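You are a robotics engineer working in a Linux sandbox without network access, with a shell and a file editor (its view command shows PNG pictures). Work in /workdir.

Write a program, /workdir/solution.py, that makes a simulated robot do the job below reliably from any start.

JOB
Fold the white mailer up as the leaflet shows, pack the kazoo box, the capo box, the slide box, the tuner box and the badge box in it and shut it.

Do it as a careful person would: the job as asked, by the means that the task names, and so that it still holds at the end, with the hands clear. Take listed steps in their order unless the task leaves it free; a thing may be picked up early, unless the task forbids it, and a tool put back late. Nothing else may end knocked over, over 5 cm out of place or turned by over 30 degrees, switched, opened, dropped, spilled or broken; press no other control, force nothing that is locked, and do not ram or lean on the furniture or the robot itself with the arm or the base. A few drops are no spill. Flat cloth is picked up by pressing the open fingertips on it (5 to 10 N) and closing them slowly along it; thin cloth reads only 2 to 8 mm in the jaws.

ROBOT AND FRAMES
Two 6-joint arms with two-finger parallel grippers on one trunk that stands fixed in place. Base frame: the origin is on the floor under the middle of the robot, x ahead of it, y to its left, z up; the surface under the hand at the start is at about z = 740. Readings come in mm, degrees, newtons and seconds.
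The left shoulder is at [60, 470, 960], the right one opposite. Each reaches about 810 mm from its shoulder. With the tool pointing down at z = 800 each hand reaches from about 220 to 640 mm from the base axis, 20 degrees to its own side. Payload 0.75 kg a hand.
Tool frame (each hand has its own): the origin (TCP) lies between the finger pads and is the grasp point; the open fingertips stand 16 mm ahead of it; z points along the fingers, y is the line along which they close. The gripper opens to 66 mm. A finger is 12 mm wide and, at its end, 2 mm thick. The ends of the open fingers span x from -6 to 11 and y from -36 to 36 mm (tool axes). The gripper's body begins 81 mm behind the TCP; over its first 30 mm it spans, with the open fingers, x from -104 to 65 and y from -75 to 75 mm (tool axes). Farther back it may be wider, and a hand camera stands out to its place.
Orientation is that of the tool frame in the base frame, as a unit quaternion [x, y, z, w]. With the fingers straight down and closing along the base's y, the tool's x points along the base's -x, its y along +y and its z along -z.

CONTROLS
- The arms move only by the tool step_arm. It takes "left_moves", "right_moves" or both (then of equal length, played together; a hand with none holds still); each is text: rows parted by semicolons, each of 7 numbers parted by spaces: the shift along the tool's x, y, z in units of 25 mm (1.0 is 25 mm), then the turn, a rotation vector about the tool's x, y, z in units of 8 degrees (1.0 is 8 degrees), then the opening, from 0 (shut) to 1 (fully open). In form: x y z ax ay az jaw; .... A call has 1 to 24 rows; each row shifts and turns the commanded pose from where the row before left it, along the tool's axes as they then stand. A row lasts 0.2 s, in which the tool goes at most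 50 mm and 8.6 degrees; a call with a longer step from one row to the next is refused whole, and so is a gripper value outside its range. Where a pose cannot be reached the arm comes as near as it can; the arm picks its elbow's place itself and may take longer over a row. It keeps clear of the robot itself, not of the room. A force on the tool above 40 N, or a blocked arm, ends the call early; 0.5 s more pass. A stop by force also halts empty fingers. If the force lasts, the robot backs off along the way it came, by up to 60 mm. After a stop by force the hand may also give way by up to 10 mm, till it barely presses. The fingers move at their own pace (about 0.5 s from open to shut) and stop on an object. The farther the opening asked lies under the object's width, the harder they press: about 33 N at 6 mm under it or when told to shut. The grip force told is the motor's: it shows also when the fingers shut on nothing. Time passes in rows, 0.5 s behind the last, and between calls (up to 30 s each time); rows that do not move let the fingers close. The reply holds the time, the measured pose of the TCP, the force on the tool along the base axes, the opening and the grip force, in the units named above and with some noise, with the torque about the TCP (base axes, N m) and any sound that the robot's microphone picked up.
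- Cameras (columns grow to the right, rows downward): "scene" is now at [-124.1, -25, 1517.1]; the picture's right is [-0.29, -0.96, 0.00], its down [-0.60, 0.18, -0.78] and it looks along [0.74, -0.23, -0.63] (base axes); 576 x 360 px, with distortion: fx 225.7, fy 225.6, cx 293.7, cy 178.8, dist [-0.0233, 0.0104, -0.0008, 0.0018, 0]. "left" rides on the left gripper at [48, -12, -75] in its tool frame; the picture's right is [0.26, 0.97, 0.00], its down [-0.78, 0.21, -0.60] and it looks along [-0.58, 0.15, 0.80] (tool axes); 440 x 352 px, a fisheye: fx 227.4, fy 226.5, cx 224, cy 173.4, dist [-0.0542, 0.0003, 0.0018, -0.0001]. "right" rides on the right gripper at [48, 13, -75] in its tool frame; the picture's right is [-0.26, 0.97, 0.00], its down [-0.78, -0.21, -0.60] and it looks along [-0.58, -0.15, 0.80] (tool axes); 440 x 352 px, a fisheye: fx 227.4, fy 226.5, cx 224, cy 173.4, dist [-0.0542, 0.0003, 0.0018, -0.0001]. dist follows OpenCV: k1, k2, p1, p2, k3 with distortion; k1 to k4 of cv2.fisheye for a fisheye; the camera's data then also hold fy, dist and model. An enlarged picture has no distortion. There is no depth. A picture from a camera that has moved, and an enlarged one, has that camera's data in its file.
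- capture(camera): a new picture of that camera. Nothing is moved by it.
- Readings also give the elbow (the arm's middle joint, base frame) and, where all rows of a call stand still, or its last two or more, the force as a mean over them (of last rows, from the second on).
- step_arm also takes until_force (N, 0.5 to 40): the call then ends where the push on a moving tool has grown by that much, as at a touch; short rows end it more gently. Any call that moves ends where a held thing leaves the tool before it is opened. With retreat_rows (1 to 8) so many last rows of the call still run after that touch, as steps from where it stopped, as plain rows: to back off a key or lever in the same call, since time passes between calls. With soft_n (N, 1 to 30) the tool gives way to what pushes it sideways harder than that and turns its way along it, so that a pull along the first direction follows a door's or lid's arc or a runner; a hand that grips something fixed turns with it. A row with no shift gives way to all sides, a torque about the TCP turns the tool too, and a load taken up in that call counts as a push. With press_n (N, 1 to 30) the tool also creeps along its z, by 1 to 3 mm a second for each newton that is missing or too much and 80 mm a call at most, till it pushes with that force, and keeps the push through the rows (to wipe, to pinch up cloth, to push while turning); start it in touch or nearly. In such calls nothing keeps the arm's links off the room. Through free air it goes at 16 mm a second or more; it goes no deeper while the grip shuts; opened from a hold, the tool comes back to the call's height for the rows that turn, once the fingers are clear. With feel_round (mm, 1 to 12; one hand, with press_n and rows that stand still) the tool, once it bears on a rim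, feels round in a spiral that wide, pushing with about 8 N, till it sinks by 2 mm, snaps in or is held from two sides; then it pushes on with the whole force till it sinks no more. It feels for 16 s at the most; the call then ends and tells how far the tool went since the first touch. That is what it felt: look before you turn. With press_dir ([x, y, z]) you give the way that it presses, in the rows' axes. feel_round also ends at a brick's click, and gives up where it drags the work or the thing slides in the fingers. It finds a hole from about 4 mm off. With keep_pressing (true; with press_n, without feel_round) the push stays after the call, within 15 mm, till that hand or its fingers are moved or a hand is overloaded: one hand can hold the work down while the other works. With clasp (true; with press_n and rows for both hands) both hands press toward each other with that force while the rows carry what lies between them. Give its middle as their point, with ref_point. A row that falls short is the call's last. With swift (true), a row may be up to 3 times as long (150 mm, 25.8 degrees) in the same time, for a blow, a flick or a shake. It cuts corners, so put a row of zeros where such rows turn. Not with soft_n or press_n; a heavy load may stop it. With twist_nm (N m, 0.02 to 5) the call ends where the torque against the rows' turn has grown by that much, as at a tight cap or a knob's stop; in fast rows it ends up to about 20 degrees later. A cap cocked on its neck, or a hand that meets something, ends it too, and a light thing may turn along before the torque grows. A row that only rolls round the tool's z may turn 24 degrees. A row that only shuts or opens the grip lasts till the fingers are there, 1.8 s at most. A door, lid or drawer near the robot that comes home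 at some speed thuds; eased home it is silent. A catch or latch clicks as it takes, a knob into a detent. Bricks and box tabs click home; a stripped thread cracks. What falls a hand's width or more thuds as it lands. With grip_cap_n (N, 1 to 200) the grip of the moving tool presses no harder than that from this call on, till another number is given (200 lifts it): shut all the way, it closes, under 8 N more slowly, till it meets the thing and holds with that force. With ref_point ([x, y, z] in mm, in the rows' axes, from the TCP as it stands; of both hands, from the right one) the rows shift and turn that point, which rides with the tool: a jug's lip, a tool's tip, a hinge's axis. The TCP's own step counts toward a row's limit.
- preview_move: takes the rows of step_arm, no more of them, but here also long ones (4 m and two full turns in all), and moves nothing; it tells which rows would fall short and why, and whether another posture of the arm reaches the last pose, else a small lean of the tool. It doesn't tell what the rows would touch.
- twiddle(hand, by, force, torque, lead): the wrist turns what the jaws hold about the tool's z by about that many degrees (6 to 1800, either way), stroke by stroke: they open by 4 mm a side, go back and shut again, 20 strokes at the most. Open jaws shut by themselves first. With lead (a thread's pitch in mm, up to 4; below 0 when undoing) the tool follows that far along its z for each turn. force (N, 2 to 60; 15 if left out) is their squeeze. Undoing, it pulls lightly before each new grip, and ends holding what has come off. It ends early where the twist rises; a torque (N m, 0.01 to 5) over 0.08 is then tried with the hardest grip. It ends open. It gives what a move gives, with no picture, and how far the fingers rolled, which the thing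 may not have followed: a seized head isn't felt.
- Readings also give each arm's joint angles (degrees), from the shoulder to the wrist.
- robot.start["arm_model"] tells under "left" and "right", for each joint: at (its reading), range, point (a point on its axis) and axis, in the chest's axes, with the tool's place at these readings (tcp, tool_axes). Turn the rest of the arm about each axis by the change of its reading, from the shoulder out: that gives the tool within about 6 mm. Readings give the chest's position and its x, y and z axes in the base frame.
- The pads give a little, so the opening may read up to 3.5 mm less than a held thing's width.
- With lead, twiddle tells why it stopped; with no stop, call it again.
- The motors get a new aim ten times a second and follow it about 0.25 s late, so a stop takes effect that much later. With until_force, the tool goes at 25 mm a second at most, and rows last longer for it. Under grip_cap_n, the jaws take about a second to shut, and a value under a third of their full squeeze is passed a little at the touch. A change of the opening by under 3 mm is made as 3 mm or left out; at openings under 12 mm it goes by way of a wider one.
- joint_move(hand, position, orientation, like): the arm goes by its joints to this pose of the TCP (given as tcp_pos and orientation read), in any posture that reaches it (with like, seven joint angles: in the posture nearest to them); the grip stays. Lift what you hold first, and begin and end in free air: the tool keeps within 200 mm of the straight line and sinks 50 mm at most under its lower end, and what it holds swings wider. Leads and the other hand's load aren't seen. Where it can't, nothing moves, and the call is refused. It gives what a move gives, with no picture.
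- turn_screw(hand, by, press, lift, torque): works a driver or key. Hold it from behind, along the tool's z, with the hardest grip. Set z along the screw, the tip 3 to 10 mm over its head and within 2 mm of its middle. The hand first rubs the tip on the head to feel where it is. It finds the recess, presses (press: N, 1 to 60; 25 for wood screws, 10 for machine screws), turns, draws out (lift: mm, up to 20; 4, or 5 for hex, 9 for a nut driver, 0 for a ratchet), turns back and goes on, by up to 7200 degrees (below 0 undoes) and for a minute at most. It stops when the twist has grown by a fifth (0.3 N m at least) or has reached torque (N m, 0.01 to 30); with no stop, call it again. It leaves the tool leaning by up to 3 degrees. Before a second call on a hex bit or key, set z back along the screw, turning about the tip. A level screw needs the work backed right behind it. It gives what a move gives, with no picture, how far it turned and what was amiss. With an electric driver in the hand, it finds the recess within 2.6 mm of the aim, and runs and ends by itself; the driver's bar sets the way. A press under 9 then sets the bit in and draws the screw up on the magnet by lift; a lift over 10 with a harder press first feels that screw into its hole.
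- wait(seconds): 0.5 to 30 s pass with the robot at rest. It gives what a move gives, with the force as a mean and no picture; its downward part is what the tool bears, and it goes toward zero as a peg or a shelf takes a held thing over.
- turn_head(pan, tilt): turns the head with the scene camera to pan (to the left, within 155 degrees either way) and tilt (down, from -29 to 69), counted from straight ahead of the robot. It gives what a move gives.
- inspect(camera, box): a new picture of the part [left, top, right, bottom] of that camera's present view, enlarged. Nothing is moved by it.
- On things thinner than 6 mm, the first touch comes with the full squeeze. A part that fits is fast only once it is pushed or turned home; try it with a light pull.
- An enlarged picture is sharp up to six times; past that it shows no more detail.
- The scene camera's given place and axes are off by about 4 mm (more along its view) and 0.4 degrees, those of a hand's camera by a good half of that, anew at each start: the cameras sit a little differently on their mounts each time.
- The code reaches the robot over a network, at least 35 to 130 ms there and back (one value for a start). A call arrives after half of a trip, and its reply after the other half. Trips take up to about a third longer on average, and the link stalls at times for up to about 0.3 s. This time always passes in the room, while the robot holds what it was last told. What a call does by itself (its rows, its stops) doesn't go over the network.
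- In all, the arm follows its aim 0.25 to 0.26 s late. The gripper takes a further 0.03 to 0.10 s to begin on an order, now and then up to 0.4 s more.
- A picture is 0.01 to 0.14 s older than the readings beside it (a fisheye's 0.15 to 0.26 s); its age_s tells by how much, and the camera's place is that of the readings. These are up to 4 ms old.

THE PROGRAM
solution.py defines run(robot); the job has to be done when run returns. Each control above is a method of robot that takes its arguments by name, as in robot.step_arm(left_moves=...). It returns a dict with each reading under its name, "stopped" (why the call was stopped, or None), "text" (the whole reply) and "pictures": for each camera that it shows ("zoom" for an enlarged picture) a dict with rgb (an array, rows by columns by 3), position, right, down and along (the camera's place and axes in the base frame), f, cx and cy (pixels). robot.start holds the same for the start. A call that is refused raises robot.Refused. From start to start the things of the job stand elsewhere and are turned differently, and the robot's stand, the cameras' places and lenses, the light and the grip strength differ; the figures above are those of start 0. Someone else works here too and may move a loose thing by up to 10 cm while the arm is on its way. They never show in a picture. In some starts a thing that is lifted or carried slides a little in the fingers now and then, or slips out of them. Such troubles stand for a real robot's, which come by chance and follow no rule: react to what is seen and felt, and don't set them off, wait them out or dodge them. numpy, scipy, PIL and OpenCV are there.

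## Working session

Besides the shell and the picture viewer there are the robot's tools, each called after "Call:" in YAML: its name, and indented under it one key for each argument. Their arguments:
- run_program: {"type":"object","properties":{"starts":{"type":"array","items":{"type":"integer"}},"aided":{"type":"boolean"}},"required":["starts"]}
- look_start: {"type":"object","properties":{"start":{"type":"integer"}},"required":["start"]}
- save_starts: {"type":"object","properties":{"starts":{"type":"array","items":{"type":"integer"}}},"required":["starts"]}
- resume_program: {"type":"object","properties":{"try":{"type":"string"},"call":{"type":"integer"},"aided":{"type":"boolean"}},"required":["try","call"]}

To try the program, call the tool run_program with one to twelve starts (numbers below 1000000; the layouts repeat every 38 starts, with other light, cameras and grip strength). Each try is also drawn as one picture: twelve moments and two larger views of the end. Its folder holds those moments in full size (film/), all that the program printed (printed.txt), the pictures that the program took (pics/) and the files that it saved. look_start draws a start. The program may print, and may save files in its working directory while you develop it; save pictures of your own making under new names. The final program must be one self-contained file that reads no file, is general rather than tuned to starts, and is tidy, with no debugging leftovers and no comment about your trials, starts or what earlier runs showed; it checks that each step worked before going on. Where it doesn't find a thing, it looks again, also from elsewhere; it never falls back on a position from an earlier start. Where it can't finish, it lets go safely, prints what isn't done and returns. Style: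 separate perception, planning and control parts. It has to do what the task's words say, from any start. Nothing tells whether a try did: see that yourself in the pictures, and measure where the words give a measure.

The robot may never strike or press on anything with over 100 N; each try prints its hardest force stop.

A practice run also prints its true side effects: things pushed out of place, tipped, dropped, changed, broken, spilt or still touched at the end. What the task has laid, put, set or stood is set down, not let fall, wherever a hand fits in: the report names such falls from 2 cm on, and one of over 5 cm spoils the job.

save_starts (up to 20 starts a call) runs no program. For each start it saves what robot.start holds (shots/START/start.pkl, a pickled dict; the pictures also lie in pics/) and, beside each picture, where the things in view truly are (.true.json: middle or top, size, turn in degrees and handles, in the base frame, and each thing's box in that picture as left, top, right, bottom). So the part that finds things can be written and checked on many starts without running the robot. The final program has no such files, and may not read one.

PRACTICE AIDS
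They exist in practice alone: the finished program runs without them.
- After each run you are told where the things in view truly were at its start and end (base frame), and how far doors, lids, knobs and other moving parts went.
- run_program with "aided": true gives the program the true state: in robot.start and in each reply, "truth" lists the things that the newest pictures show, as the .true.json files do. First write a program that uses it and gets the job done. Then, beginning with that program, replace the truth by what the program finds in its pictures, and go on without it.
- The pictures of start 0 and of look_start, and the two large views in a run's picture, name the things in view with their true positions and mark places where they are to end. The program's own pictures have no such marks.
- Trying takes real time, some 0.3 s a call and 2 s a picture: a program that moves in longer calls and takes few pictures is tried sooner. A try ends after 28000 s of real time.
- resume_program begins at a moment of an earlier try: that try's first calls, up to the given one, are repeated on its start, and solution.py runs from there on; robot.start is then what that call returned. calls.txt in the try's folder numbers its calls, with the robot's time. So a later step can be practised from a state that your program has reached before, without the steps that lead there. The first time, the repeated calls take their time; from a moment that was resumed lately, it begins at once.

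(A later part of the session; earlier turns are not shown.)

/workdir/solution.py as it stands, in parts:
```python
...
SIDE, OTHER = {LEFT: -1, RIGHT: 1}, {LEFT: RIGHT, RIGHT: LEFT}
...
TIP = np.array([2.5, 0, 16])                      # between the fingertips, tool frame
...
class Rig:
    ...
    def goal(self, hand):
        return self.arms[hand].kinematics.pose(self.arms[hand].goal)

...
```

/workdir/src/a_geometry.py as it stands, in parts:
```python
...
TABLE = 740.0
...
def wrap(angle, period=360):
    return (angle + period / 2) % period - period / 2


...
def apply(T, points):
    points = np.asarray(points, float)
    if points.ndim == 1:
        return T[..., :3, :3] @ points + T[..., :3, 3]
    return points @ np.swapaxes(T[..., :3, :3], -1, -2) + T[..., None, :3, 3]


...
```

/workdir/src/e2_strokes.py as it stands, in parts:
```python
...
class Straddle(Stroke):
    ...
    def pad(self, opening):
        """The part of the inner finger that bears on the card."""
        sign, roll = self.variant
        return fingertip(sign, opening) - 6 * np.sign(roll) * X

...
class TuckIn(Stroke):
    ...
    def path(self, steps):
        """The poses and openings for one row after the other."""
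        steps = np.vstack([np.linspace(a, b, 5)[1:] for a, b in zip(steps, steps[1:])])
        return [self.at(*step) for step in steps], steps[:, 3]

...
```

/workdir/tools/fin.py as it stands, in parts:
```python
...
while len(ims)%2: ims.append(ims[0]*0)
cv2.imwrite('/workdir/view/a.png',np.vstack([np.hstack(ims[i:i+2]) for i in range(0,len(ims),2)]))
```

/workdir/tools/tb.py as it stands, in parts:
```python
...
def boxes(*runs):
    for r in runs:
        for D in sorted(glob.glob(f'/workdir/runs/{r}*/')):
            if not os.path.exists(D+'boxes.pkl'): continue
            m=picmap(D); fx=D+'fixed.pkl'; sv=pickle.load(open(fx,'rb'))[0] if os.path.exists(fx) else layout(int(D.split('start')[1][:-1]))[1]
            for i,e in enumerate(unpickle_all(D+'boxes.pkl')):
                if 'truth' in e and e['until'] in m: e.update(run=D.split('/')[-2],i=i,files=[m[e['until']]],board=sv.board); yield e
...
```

```bash
cd /workdir; ls src tools; grep -n "wrap(" src/*.py; grep -n "def let_go" -A25 src/g1_job.py
```

```text
src:
a_geometry.py
b_arms.py
c_mailer.py
d1_pictures.py
d2_tracking.py
d3_boxes.py
e1_room.py
e2_strokes.py
e3_stations.py
e4_packing.py
f_control.py
g1_job.py
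g2_folding.py
g3_packing.py
g4_run.py
z_dev.py
zz_exp.py

tools:
S.py
build.py
cal1.py
cal2.py
cal3.py
ck.py
col.py
data.py
dd.sh
dry.py
dry2.py
ed.py
fake.py
fin.py
fr2.py
fr3.py
fr4.py
fr5.py
gap.py
geo.py
lib0.py
mksv.py
mont.py
o1.txt
o2.txt
plot.py
rect.py
res.npy
sh.py
stat.py
stiff.py
summ.py
sv.pkl
t1.py
t10.py
t11.py
t12.py
t13.py
t14.py
t15.py
t16.py
t17.py
t18.py
t19.py
t2.py
t20.py
t21.py
t22.py
t23.py
t24.py
t25.py
t3.py
t4.py
t5.py
t6.py
t7.py
t8.py
t9.py
tb.py
top.py
tr.pkl
tr.py
tv.py
src/a_geometry.py:49:def wrap(angle, period=360):
src/e1_room.py:48:    return np.unwrap(arm.joints(poses), period=360, axis=-2)
src/z_dev.py:44:        place[2] += np.clip(wrap(y - place[2]), -.5, .5)
56:    def let_go(self):
57-        """Opens the hands, draws them out of whatever they are in, and parks them."""
58-        rig = self.rig
59-        for hand, arm in rig.arms.items():
60-            pose = rig.goal(hand)
61-            if apply(pose, TIP)[2] < TABLE + 75:
62-                with contextlib.suppress(Setback):
63-                    rig.bear(hand, 0)
64-                    rig.grip(hand, FULL_OPENING if rig.opening(hand) > 1 else 0, rows=4)
65-                    rig.line(hand, shift(z=25) @ pose @ shift(z=-60), step=8)
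66-        for hand in SIDE:
67-            with contextlib.suppress(Setback):
68-                self.park(hand)
69-
70-    def park(self, *hands):
71-        for hand in hands:
72-            if norm((self.rig.goal(hand) - PARKED[hand])[:3, 3]) > 40:
73-                self.travel(hand, PARKED[hand])
74-
75-    def draw_back(self):
76-        """Takes the hands up and toward the trunk, as nothing is known yet of what stands ahead."""
77-        for hand in SIDE:
78-            self.rig.anchor(hand)
79-            pose = self.rig.goal(hand)
80-            with contextlib.suppress(Setback):
81-                self.rig.line(hand, shift(290 - pose[0, 3], -60 * SIDE[hand], 30) @ pose, step=30)
```

```bash
cd /workdir; sed -n 44,56p src/a_geometry.py; sed -n 1,12p src/z_dev.py
```

```text
def atand(y, x):
    return np.degrees(np.arctan2(y, x))


def wrap(angle, period=360):
    return (angle + period / 2) % period - period / 2


def norm(v):
    return np.linalg.norm(v, axis=-1)


import pickle, os, time, copy, traceback
np.set_printoptions(suppress=True, linewidth=200, precision=1)
DEV = {'cal': '', 'finds': [], 'n': 0, 'truth': {}, 'when': {}, 'log': [], 'offset': None, 'verbose': 1, 'use_truth': False, 'stop': None}
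_call = Rig.call
def _counted(self, name, **k):
    DEV['n'] += 1
    r = _call(self, name, **k)
    for p in (r.get('pictures') or {}).values(): p['call'] = DEV['n']
    for t in r.get('truth') or []:
        DEV['truth'][t['name']] = t; DEV['when'][t['name']] = DEV['n']
    if r.get('stopped') and 'left the tool' not in r['stopped'] or 'out of reach' in r.get('text', ''):
        say('STOP call', DEV['n'], (r.get('stopped') or [l for l in r['text'].split('\n') if 'out of reach' in l][0])[:110])
```

```bash
cd /workdir; python3 - <<'E'
import re
p='src/a_geometry.py'; s=open(p).read()
blk='''def wrap(angle, period=360):
    return (angle + period / 2) % period - period / 2


'''
assert blk in s
open(p,'w').write(s.replace(blk,''))
p='src/z_dev.py'; s=open(p).read()
open(p,'w').write(s.replace("np.set_printoptions(",blk.strip()+"\nnp.set_printoptions(",1))
p='src/g1_job.py'; s=open(p).read()
old='''        for hand, arm in rig.arms.items():
            pose = rig.goal(hand)
            if apply(pose, TIP)[2] < TABLE + 75:'''
assert old in s
open(p,'w').write(s.replace(old,old.replace('for hand, arm in rig.arms.items():','for hand in SIDE:')))
E
python3 tools/build.py; wc -l solution.py; python3 -m pyflakes solution.py 2>&1 | head; python3 -c "import ast;ast.parse(open('solution.py').read())"; cp solution.py dev/solution_final_a.py; cat tools/dd.sh
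```

```text
3201 solution.py
python3.13: No module named pyflakes
#!/bin/bash
# dd.sh starts...: dry runs on two cores, one short line each
cd /workdir/tools; A=(); B=(); i=0; for s in "$@"; do if ((i++%2)); then B+=($s); else A+=($s); fi; done
(timeout 560 python3 dry2.py ${A[@]} > /tmp/o1 2>&1 & if ((${#B[@]})); then timeout 560 python3 dry2.py ${B[@]} > /tmp/o2 2>&1; else : > /tmp/o2; fi; wait)
cat /tmp/o1 /tmp/o2 | sed 's/The mailer is folded, packed and shut./ok/' | uniq | awk '{printf "%s ",$0} /rows/{print ""}' | sed 's/  */ /g' | cut -c1-330 | sort -n
```

Call:
run_program:
  starts: [76,77,78,79,80,81]

```text
start 76: the program ran to its end; ended at 1858 s after 1111 calls; force stops 2, the hardest at 45 N; side effects: none; picture: runs/113_start76/film.png
truly, at the start (base frame, mm): white mailer middle [492.0, -301.0, 741.0], turned -165.0 degrees; kazoo box middle [610.0, 35.0, 760.0], turned -129.0 degrees; white mailer inside top [492.0, -303.0, 743.0], turned -165.0 degrees; capo box middle [556.0, 84.0, 759.0], turned -136.0 degrees; slide box middle [501.0, 133.0, 761.0], turned -127.0 degrees; tuner box middle [473.0, 217.0, 760.0], turned -135.0 degrees; badge box middle [414.0, 151.0, 758.0], turned -128.0 degrees; white mailer right front ear middle [333.0, -222.0, 741.0], turned to -0.0 degrees (shut 90.0, open 0.0); white mailer wall top middle [453.0, -158.0, 741.0], turned to -0.0 degrees (shut 90.0, open 0.0); white mailer front wall middle [461.0, -187.0, 741.0], turned to -0.0 degrees (shut 90.0, open 0.0); white mailer inner wall middle [446.0, -130.0, 741.0], turned to -0.0 degrees (shut 90.0, open 0.0); white mailer right side middle [363.0, -335.0, 741.0], turned to 0.0 degrees (shut 90.0, open 0.0); order board middle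 [522.0, 114.0, 744.0], turned -132.0 degrees; white mailer left front ear middle [590.0, -153.0, 741.0], turned to -0.0 degrees (shut 90.0, open 0.0); white mailer left side middle [620.0, -267.0, 741.0], turned to 0.0 degrees (shut 90.0, open 0.0); white mailer right back ear middle [393.0, -449.0, 741.0], turned to 0.0 degrees (shut 90.0, open 0.0)
truly, at the end (base frame, mm): white mailer middle [466.0, -172.0, 741.0], turned -176.0 degrees; badge box middle [465.0, -134.0, 752.0], turned 95.0 degrees; white mailer back wall middle [472.0, -263.0, 768.0], turned to 90.1 degrees (shut 90.0, open 0.0)
truly, parts that move: white mailer right front ear turns from 90 (shut) to 0 (open) degrees: -0 at the start, -22.3 to 131.1 on the way, 89.6 at the end; white mailer wall top turns from 90 (shut) to 0 (open) degrees: -0 at the start, -0.1 to 96.9 on the way, 81 at the end; white mailer front wall turns from 90 (shut) to 0 (open) degrees: -0 at the start, -0 to 90.7 on the way, 89.5 at the end; white mailer inner wall turns from 90 (shut) to 0 (open) degrees: -0 at the start, -0.1 to 109.5 on the way, 98.1 at the end; white mailer right side turns from 90 (shut) to 0 (open) degrees: 0 at the start, 0 to 144.7 on the way, 89.4 at the end; white mailer left front ear turns from 90 (shut) to 0 (open) degrees: -0 at the start, -25.7 to 134.6 on the way, 89.6 at the end; white mailer left side turns from 90 (shut) to 0 (open) degrees: 0 at the start, 0 to 147.2 on the way, 89.4 at the end; white mailer right back ear turns from 90 (shut) to 0 (open) degrees: 0 at the start, -22.5 to 129.7 on the way, 89.7 at the end
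Setback: the kazoo box did not slide.
Setback: the kazoo box did not slide.
The mailer is folded, packed and shut.

start 77: the program ran to its end; ended at 1810 s after 1084 calls; force stops 1, the hardest at 40 N; side effects: none; picture: runs/113_start77/film.png
truly, at the start (base frame, mm): white mailer middle [473.0, -246.0, 741.0], turned -178.0 degrees; kazoo box middle [419.0, 36.0, 760.0], turned -176.0 degrees; white mailer inside top [473.0, -248.0, 743.0], turned -178.0 degrees; capo box middle [418.0, 109.0, 759.0], turned 177.0 degrees; slide box middle [417.0, 182.0, 761.0], turned -174.0 degrees; tuner box middle [460.0, 260.0, 760.0], turned 178.0 degrees; badge box middle [372.0, 258.0, 758.0], turned -175.0 degrees; order board middle [417.0, 154.0, 744.0], turned -179.0 degrees; white mailer right front ear middle [336.0, -132.0, 741.0], turned to -0.0 degrees (shut 90.0, open 0.0); white mailer wall top middle [468.0, -98.0, 741.0], turned to -0.0 degrees (shut 90.0, open 0.0); white mailer inner wall middle [467.0, -68.0, 741.0], turned to -0.0 degrees (shut 90.0, open 0.0); white mailer front wall middle [469.0, -128.0, 741.0], turned to -0.0 degrees (shut 90.0, open 0.0); white mailer right side middle [340.0, -250.0, 741.0], turned to 0.0 degrees (shut 90.0, open 0.0); white mailer left front ear middle [602.0, -124.0, 741.0], turned to -0.0 degrees (shut 90.0, open 0.0); white mailer right back ear middle [344.0, -367.0, 741.0], turned to 0.0 degrees (shut 90.0, open 0.0); white mailer back wall middle [477.0, -364.0, 741.0], turned to -0.0 degrees (shut 90.0, open 0.0)
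truly, at the end (base frame, mm): badge box middle [461.0, -132.0, 752.0], turned 4.0 degrees; white mailer back wall middle [466.0, -262.0, 768.0], turned to 87.7 degrees (shut 90.0, open 0.0)
truly, parts that move: white mailer right front ear turns from 90 (shut) to 0 (open) degrees: -0 at the start, -30.2 to 137.1 on the way, 89.6 at the end; white mailer wall top turns from 90 (shut) to 0 (open) degrees: -0 at the start, -0.1 to 97.5 on the way, 80.7 at the end; white mailer inner wall turns from 90 (shut) to 0 (open) degrees: -0 at the start, -0 to 109.8 on the way, 98.4 at the end; white mailer front wall turns from 90 (shut) to 0 (open) degrees: -0 at the start, -0 to 90.6 on the way, 89.5 at the end; white mailer right side turns from 90 (shut) to 0 (open) degrees: 0 at the start, 0 to 149.7 on the way, 89.5 at the end; white mailer left front ear turns from 90 (shut) to 0 (open) degrees: -0 at the start, -7.5 to 113.2 on the way, 89.6 at the end; white mailer right back ear turns from 90 (shut) to 0 (open) degrees: 0 at the start, -30.4 to 167.7 on the way, 89.5 at the end; white mailer back wall turns from 90 (shut) to 0 (open) degrees: -0 at the start, -0.6 to 90.5 on the way, 87.7 at the end
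Setback: the near wing stands at -0 degrees only.
Setback: the far wing stands at 1 degrees only.
The mailer is folded, packed and shut.

start 78: the program ran to its end; ended at 1906 s after 1152 calls; force stops 0; side effects: none; picture: runs/113_start78/film.png
truly, at the start (base frame, mm): white mailer middle [529.0, -347.0, 741.0], turned 168.0 degrees; kazoo box middle [489.0, 241.0, 760.0], turned 29.0 degrees; white mailer inside top [528.0, -349.0, 743.0], turned 168.0 degrees; capo box middle [521.0, 176.0, 759.0], turned 22.0 degrees; slide box middle [554.0, 110.0, 761.0], turned 31.0 degrees; tuner box middle [548.0, 22.0, 760.0], turned 23.0 degrees; badge box middle [627.0, 61.0, 758.0], turned 30.0 degrees; white mailer right front ear middle [423.0, -205.0, 741.0], turned to -0.0 degrees (shut 90.0, open 0.0); white mailer right side middle [398.0, -319.0, 741.0], turned to 0.0 degrees (shut 90.0, open 0.0); order board middle [541.0, 135.0, 744.0], turned 26.0 degrees; white mailer right back ear middle [374.0, -434.0, 741.0], turned to 0.0 degrees (shut 90.0, open 0.0); white mailer front wall middle [553.0, -232.0, 741.0], turned to -0.0 degrees (shut 90.0, open 0.0); white mailer wall top middle [560.0, -203.0, 741.0], turned to -0.0 degrees (shut 90.0, open 0.0); white mailer inner wall middle [566.0, -174.0, 741.0], turned to -0.0 degrees (shut 90.0, open 0.0); white mailer back wall middle [504.0, -463.0, 741.0], turned to -0.0 degrees (shut 90.0, open 0.0); white mailer right lid wing middle [359.0, -551.0, 741.0], turned to 0.0 degrees (shut 90.0, open 0.0)
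truly, at the end (base frame, mm): white mailer middle [469.0, -158.0, 741.0], turned -176.0 degrees; badge box middle [474.0, -115.0, 752.0], turned 95.0 degrees; white mailer back wall middle [476.0, -250.0, 768.0], turned to 87.7 degrees (shut 90.0, open 0.0)
truly, parts that move: white mailer right front ear turns from 90 (shut) to 0 (open) degrees: -0 at the start, -25.6 to 130.4 on the way, 89.6 at the end; white mailer right side turns from 90 (shut) to 0 (open) degrees: 0 at the start, 0 to 148.1 on the way, 90.4 at the end; white mailer right back ear turns from 90 (shut) to 0 (open) degrees: 0 at the start, -25.8 to 129 on the way, 89.5 at the end; white mailer front wall turns from 90 (shut) to 0 (open) degrees: -0 at the start, -0 to 90.7 on the way, 89.5 at the end; white mailer wall top turns from 90 (shut) to 0 (open) degrees: -0 at the start, -0.1 to 98 on the way, 81.1 at the end; white mailer inner wall turns from 90 (shut) to 0 (open) degrees: -0 at the start, -0 to 108.8 on the way, 98 at the end; white mailer back wall turns from 90 (shut) to 0 (open) degrees: -0 at the start, -1 to 90.5 on the way, 87.7 at the end; white mailer right lid wing turns from 90 (shut) to 0 (open) degrees: 0 at the start, 0 to 163.8 on the way, 92.6 at the end
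Setback: the near wing stands at 0 degrees only.
The mailer is folded, packed and shut.

start 79: the program ran to its end; ended at 1756 s after 1038 calls; force stops 0; side effects: none; picture: runs/113_start79/film.png
truly, at the start (base frame, mm): white mailer middle [397.0, -288.0, 741.0], turned -170.0 degrees; kazoo box middle [361.0, 11.0, 760.0], turned 158.0 degrees; white mailer inside top [397.0, -289.0, 743.0], turned -170.0 degrees; capo box middle [392.0, 77.0, 759.0], turned 151.0 degrees; slide box middle [423.0, 142.0, 761.0], turned 160.0 degrees; tuner box middle [496.0, 193.0, 760.0], turned 152.0 degrees; badge box middle [417.0, 231.0, 758.0], turned 159.0 degrees; white mailer wall top middle [371.0, -142.0, 741.0], turned to -0.0 degrees (shut 90.0, open 0.0); white mailer front wall middle [376.0, -171.0, 741.0], turned to -0.0 degrees (shut 90.0, open 0.0); white mailer inner wall middle [365.0, -113.0, 741.0], turned to -0.0 degrees (shut 90.0, open 0.0); white mailer left front ear middle [507.0, -149.0, 741.0], turned to -0.0 degrees (shut 90.0, open 0.0); white mailer right front ear middle [245.0, -195.0, 741.0], turned to -0.0 degrees (shut 90.0, open 0.0); white mailer left side middle [528.0, -264.0, 741.0], turned to 0.0 degrees (shut 90.0, open 0.0); white mailer right side middle [266.0, -311.0, 741.0], turned to 0.0 degrees (shut 90.0, open 0.0); white mailer back wall middle [417.0, -404.0, 741.0], turned to -0.0 degrees (shut 90.0, open 0.0); order board middle [411.0, 117.0, 744.0], turned 155.0 degrees
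truly, at the end (base frame, mm): white mailer middle [435.0, -189.0, 741.0], turned -176.0 degrees; white mailer inside top [435.0, -191.0, 743.0], turned -176.0 degrees; badge box middle [438.0, -150.0, 752.0], turned 4.0 degrees; white mailer back wall middle [441.0, -281.0, 768.0], turned to 87.8 degrees (shut 90.0, open 0.0); white mailer right lid wing middle [335.0, -200.0, 770.0], turned to 93.0 degrees (shut 90.0, open 0.0); white mailer right side middle [329.0, -196.0, 768.0], turned to 89.6 degrees (shut 90.0, open 0.0)
truly, parts that move: white mailer wall top turns from 90 (shut) to 0 (open) degrees: -0 at the start, -0.1 to 97.4 on the way, 79.8 at the end; white mailer front wall turns from 90 (shut) to 0 (open) degrees: -0 at the start, -0 to 90.6 on the way, 89.6 at the end; white mailer inner wall turns from 90 (shut) to 0 (open) degrees: -0 at the start, -0 to 110.4 on the way, 99.3 at the end; white mailer left front ear turns from 90 (shut) to 0 (open) degrees: -0 at the start, -35.9 to 132.3 on the way, 89.6 at the end; white mailer right front ear turns from 90 (shut) to 0 (open) degrees: -0 at the start, -25.5 to 130.4 on the way, 89.6 at the end; white mailer left side turns from 90 (shut) to 0 (open) degrees: 0 at the start, 0 to 150 on the way, 89.6 at the end; white mailer right side turns from 90 (shut) to 0 (open) degrees: 0 at the start, 0 to 148.3 on the way, 89.6 at the end; white mailer back wall turns from 90 (shut) to 0 (open) degrees: -0 at the start, -1.1 to 90.5 on the way, 87.8 at the end
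The mailer is folded, packed and shut.

start 80: the program ran to its end; ended at 1838 s after 1105 calls; force stops 1, the hardest at 40 N; side effects: none; picture: runs/113_start80/film.png
truly, at the start (base frame, mm): white mailer middle [469.0, -220.0, 741.0], turned -177.0 degrees; kazoo box middle [527.0, 74.0, 760.0], turned -136.0 degrees; white mailer inside top [470.0, -222.0, 743.0], turned -177.0 degrees; capo box middle [479.0, 129.0, 759.0], turned -143.0 degrees; slide box middle [431.0, 184.0, 761.0], turned -134.0 degrees; tuner box middle [413.0, 271.0, 760.0], turned -142.0 degrees; badge box middle [347.0, 213.0, 758.0], turned -135.0 degrees; white mailer right front ear middle [330.0, -111.0, 741.0], turned to -0.0 degrees (shut 90.0, open 0.0); white mailer right side middle [336.0, -228.0, 741.0], turned to 0.0 degrees (shut 90.0, open 0.0); white mailer front wall middle [463.0, -102.0, 741.0], turned to -0.0 degrees (shut 90.0, open 0.0); white mailer wall top middle [461.0, -72.0, 741.0], turned to -0.0 degrees (shut 90.0, open 0.0); white mailer inner wall middle [459.0, -43.0, 741.0], turned to -0.0 degrees (shut 90.0, open 0.0); order board middle [449.0, 163.0, 744.0], turned -139.0 degrees; white mailer right back ear middle [343.0, -345.0, 741.0], turned to 0.0 degrees (shut 90.0, open 0.0); white mailer back wall middle [476.0, -339.0, 741.0], turned to -0.0 degrees (shut 90.0, open 0.0); white mailer left front ear middle [596.0, -96.0, 741.0], turned to -0.0 degrees (shut 90.0, open 0.0)
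truly, at the end (base frame, mm): white mailer middle [451.0, -155.0, 741.0], turned 177.0 degrees; badge box middle [457.0, -110.0, 752.0], turned -92.0 degrees; white mailer back wall middle [446.0, -247.0, 768.0], turned to 90.3 degrees (shut 90.0, open 0.0)
truly, parts that move: white mailer right front ear turns from 90 (shut) to 0 (open) degrees: -0 at the start, -25.5 to 132.3 on the way, 89.6 at the end; white mailer right side turns from 90 (shut) to 0 (open) degrees: 0 at the start, 0 to 148.2 on the way, 89.4 at the end; white mailer front wall turns from 90 (shut) to 0 (open) degrees: -0 at the start, -0 to 90.7 on the way, 89.6 at the end; white mailer wall top turns from 90 (shut) to 0 (open) degrees: -0 at the start, -0.1 to 97.3 on the way, 79.8 at the end; white mailer inner wall turns from 90 (shut) to 0 (open) degrees: -0 at the start, -0.1 to 109.5 on the way, 99.3 at the end; white mailer right back ear turns from 90 (shut) to 0 (open) degrees: 0 at the start, -25.7 to 130.3 on the way, 89.8 at the end; white mailer back wall turns from 90 (shut) to 0 (open) degrees: -0 at the start, -0.9 to 90.5 on the way, 90.3 at the end; white mailer left front ear turns from 90 (shut) to 0 (open) degrees: -0 at the start, -16.8 to 125.9 on the way, 89.6 at the end
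The mailer is folded, packed and shut.

start 81: the program ran to its end; ended at 1933 s after 1123 calls; force stops 0; side effects: none; picture: runs/113_start81/film.png
truly, at the start (base frame, mm): white mailer middle [451.0, -189.0, 741.0], turned -174.0 degrees; kazoo box middle [492.0, 127.0, 760.0], turned -170.0 degrees; white mailer inside top [451.0, -191.0, 743.0], turned -174.0 degrees; capo box middle [484.0, 199.0, 759.0], turned -177.0 degrees; slide box middle [475.0, 272.0, 761.0], turned -168.0 degrees; tuner box middle [510.0, 353.0, 760.0], turned -176.0 degrees; badge box middle [423.0, 343.0, 758.0], turned -169.0 degrees; white mailer right front ear middle [307.0, -85.0, 741.0], turned to -0.0 degrees (shut 90.0, open 0.0); white mailer front wall middle [439.0, -71.0, 741.0], turned to -0.0 degrees (shut 90.0, open 0.0); white mailer wall top middle [436.0, -42.0, 741.0], turned to -0.0 degrees (shut 90.0, open 0.0); white mailer inner wall middle [433.0, -12.0, 741.0], turned to -0.0 degrees (shut 90.0, open 0.0); white mailer right side middle [318.0, -202.0, 741.0], turned to 0.0 degrees (shut 90.0, open 0.0); order board middle [479.0, 244.0, 744.0], turned -173.0 degrees; white mailer left front ear middle [572.0, -59.0, 741.0], turned to -0.0 degrees (shut 90.0, open 0.0); white mailer right back ear middle [330.0, -319.0, 741.0], turned to 0.0 degrees (shut 90.0, open 0.0); white mailer left side middle [583.0, -176.0, 741.0], turned to 0.0 degrees (shut 90.0, open 0.0)
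truly, at the end (base frame, mm): white mailer middle [457.0, -168.0, 741.0], turned -176.0 degrees; badge box middle [458.0, -134.0, 752.0], turned 4.0 degrees; white mailer back wall middle [463.0, -259.0, 768.0], turned to 90.3 degrees (shut 90.0, open 0.0)
truly, parts that move: white mailer right front ear turns from 90 (shut) to 0 (open) degrees: -0 at the start, -23.6 to 129.4 on the way, 89.6 at the end; white mailer front wall turns from 90 (shut) to 0 (open) degrees: -0 at the start, -0 to 90.7 on the way, 89.5 at the end; white mailer wall top turns from 90 (shut) to 0 (open) degrees: -0 at the start, -0 to 97.4 on the way, 80.8 at the end; white mailer inner wall turns from 90 (shut) to 0 (open) degrees: -0 at the start, -0 to 109.4 on the way, 98.3 at the end; white mailer right side turns from 90 (shut) to 0 (open) degrees: 0 at the start, 0 to 146.9 on the way, 89.5 at the end; white mailer left front ear turns from 90 (shut) to 0 (open) degrees: -0 at the start, -17.3 to 119.3 on the way, 89.6 at the end; white mailer right back ear turns from 90 (shut) to 0 (open) degrees: 0 at the start, -23.8 to 129.3 on the way, 89.8 at the end; white mailer left side turns from 90 (shut) to 0 (open) degrees: 0 at the start, 0 to 144.3 on the way, 89.5 at the end
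Setback: the far wing stands at 0 degrees only.
Setback: the far wing stands at -1 degrees only.
The mailer is folded, packed and shut.
```

View /workdir/runs/113_start76/film.png

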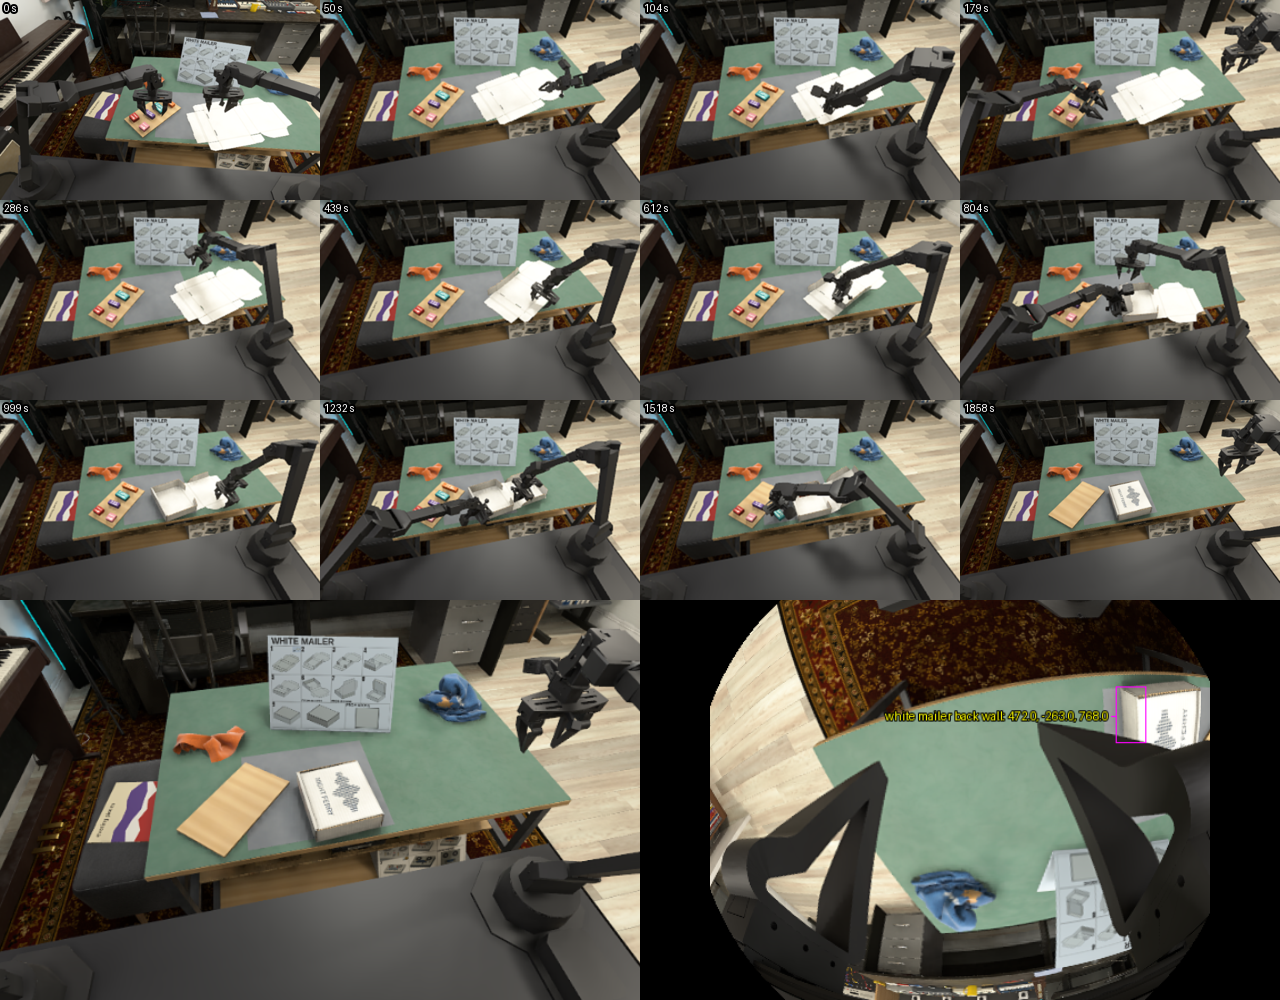

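```bash
cd /workdir; ls runs/113_start76 runs/113_start76/film; ls runs/113_start76/pics | tail -12; ls runs/113_start76/pics | wc -l; tail -5 runs/113_start76/calls.txt | cut -c1-200; df -h . | tail -1
```

```text
runs/113_start76:
calls.txt
film
film.png
pics
printed.txt
solution.py

runs/113_start76/film:
00_0s.png
01_50s.png
02_104s.png
03_179s.png
04_286s.png
05_439s.png
06_612s.png
07_804s.png
08_999s.png
09_1232s.png
10_1518s.png
11_1858s.png
982_zoom.json
982_zoom.png
983_zoom.json
983_zoom.png
984_zoom.json
984_zoom.png
985_zoom.json
985_zoom.png
987_left.json
987_left.png
991_left.json
991_left.png
548
1107 1854.1 s step_arm
1108 1855.5 s step_arm
1109 1858.0 s step_arm
1110 1858.1 s inspect
1111 1858.2 s inspect
/dev/vda        252G  7.4G   74G  10% /
```

```bash
cd /workdir; cat > tools/last.py <<'E'
import sys, glob, os, cv2, numpy as np
rows=[]
for r in sys.argv[1:]:
    d=glob.glob(f'/workdir/runs/{r}*')[0]
    z=sorted(glob.glob(d+'/pics/*_zoom.png'), key=lambda p:int(os.path.basename(p).split('_')[0]))
    f=sorted(glob.glob(d+'/film/*.png'))[-1]
    ims=[cv2.imread(z[-2]),cv2.imread(z[-1]),cv2.imread(f)]
    ims=[cv2.resize(i,(int(i.shape[1]*250/i.shape[0]),250),interpolation=cv2.INTER_AREA) for i in ims]
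    row=np.hstack(ims); row=np.pad(row,((0,0),(0,max(0,1300-row.shape[1])),(0,0)))[:,:1300].copy()
    cv2.putText(row,os.path.basename(d),(5,18),0,.6,(0,0,255),2); rows.append(row)
cv2.imwrite('/workdir/view/a.png',np.vstack(rows))
E
python3 tools/last.py 113_start76 113_start77 113_start78 113_start79 113_start80 113_start81
```

```text
(no output)
```

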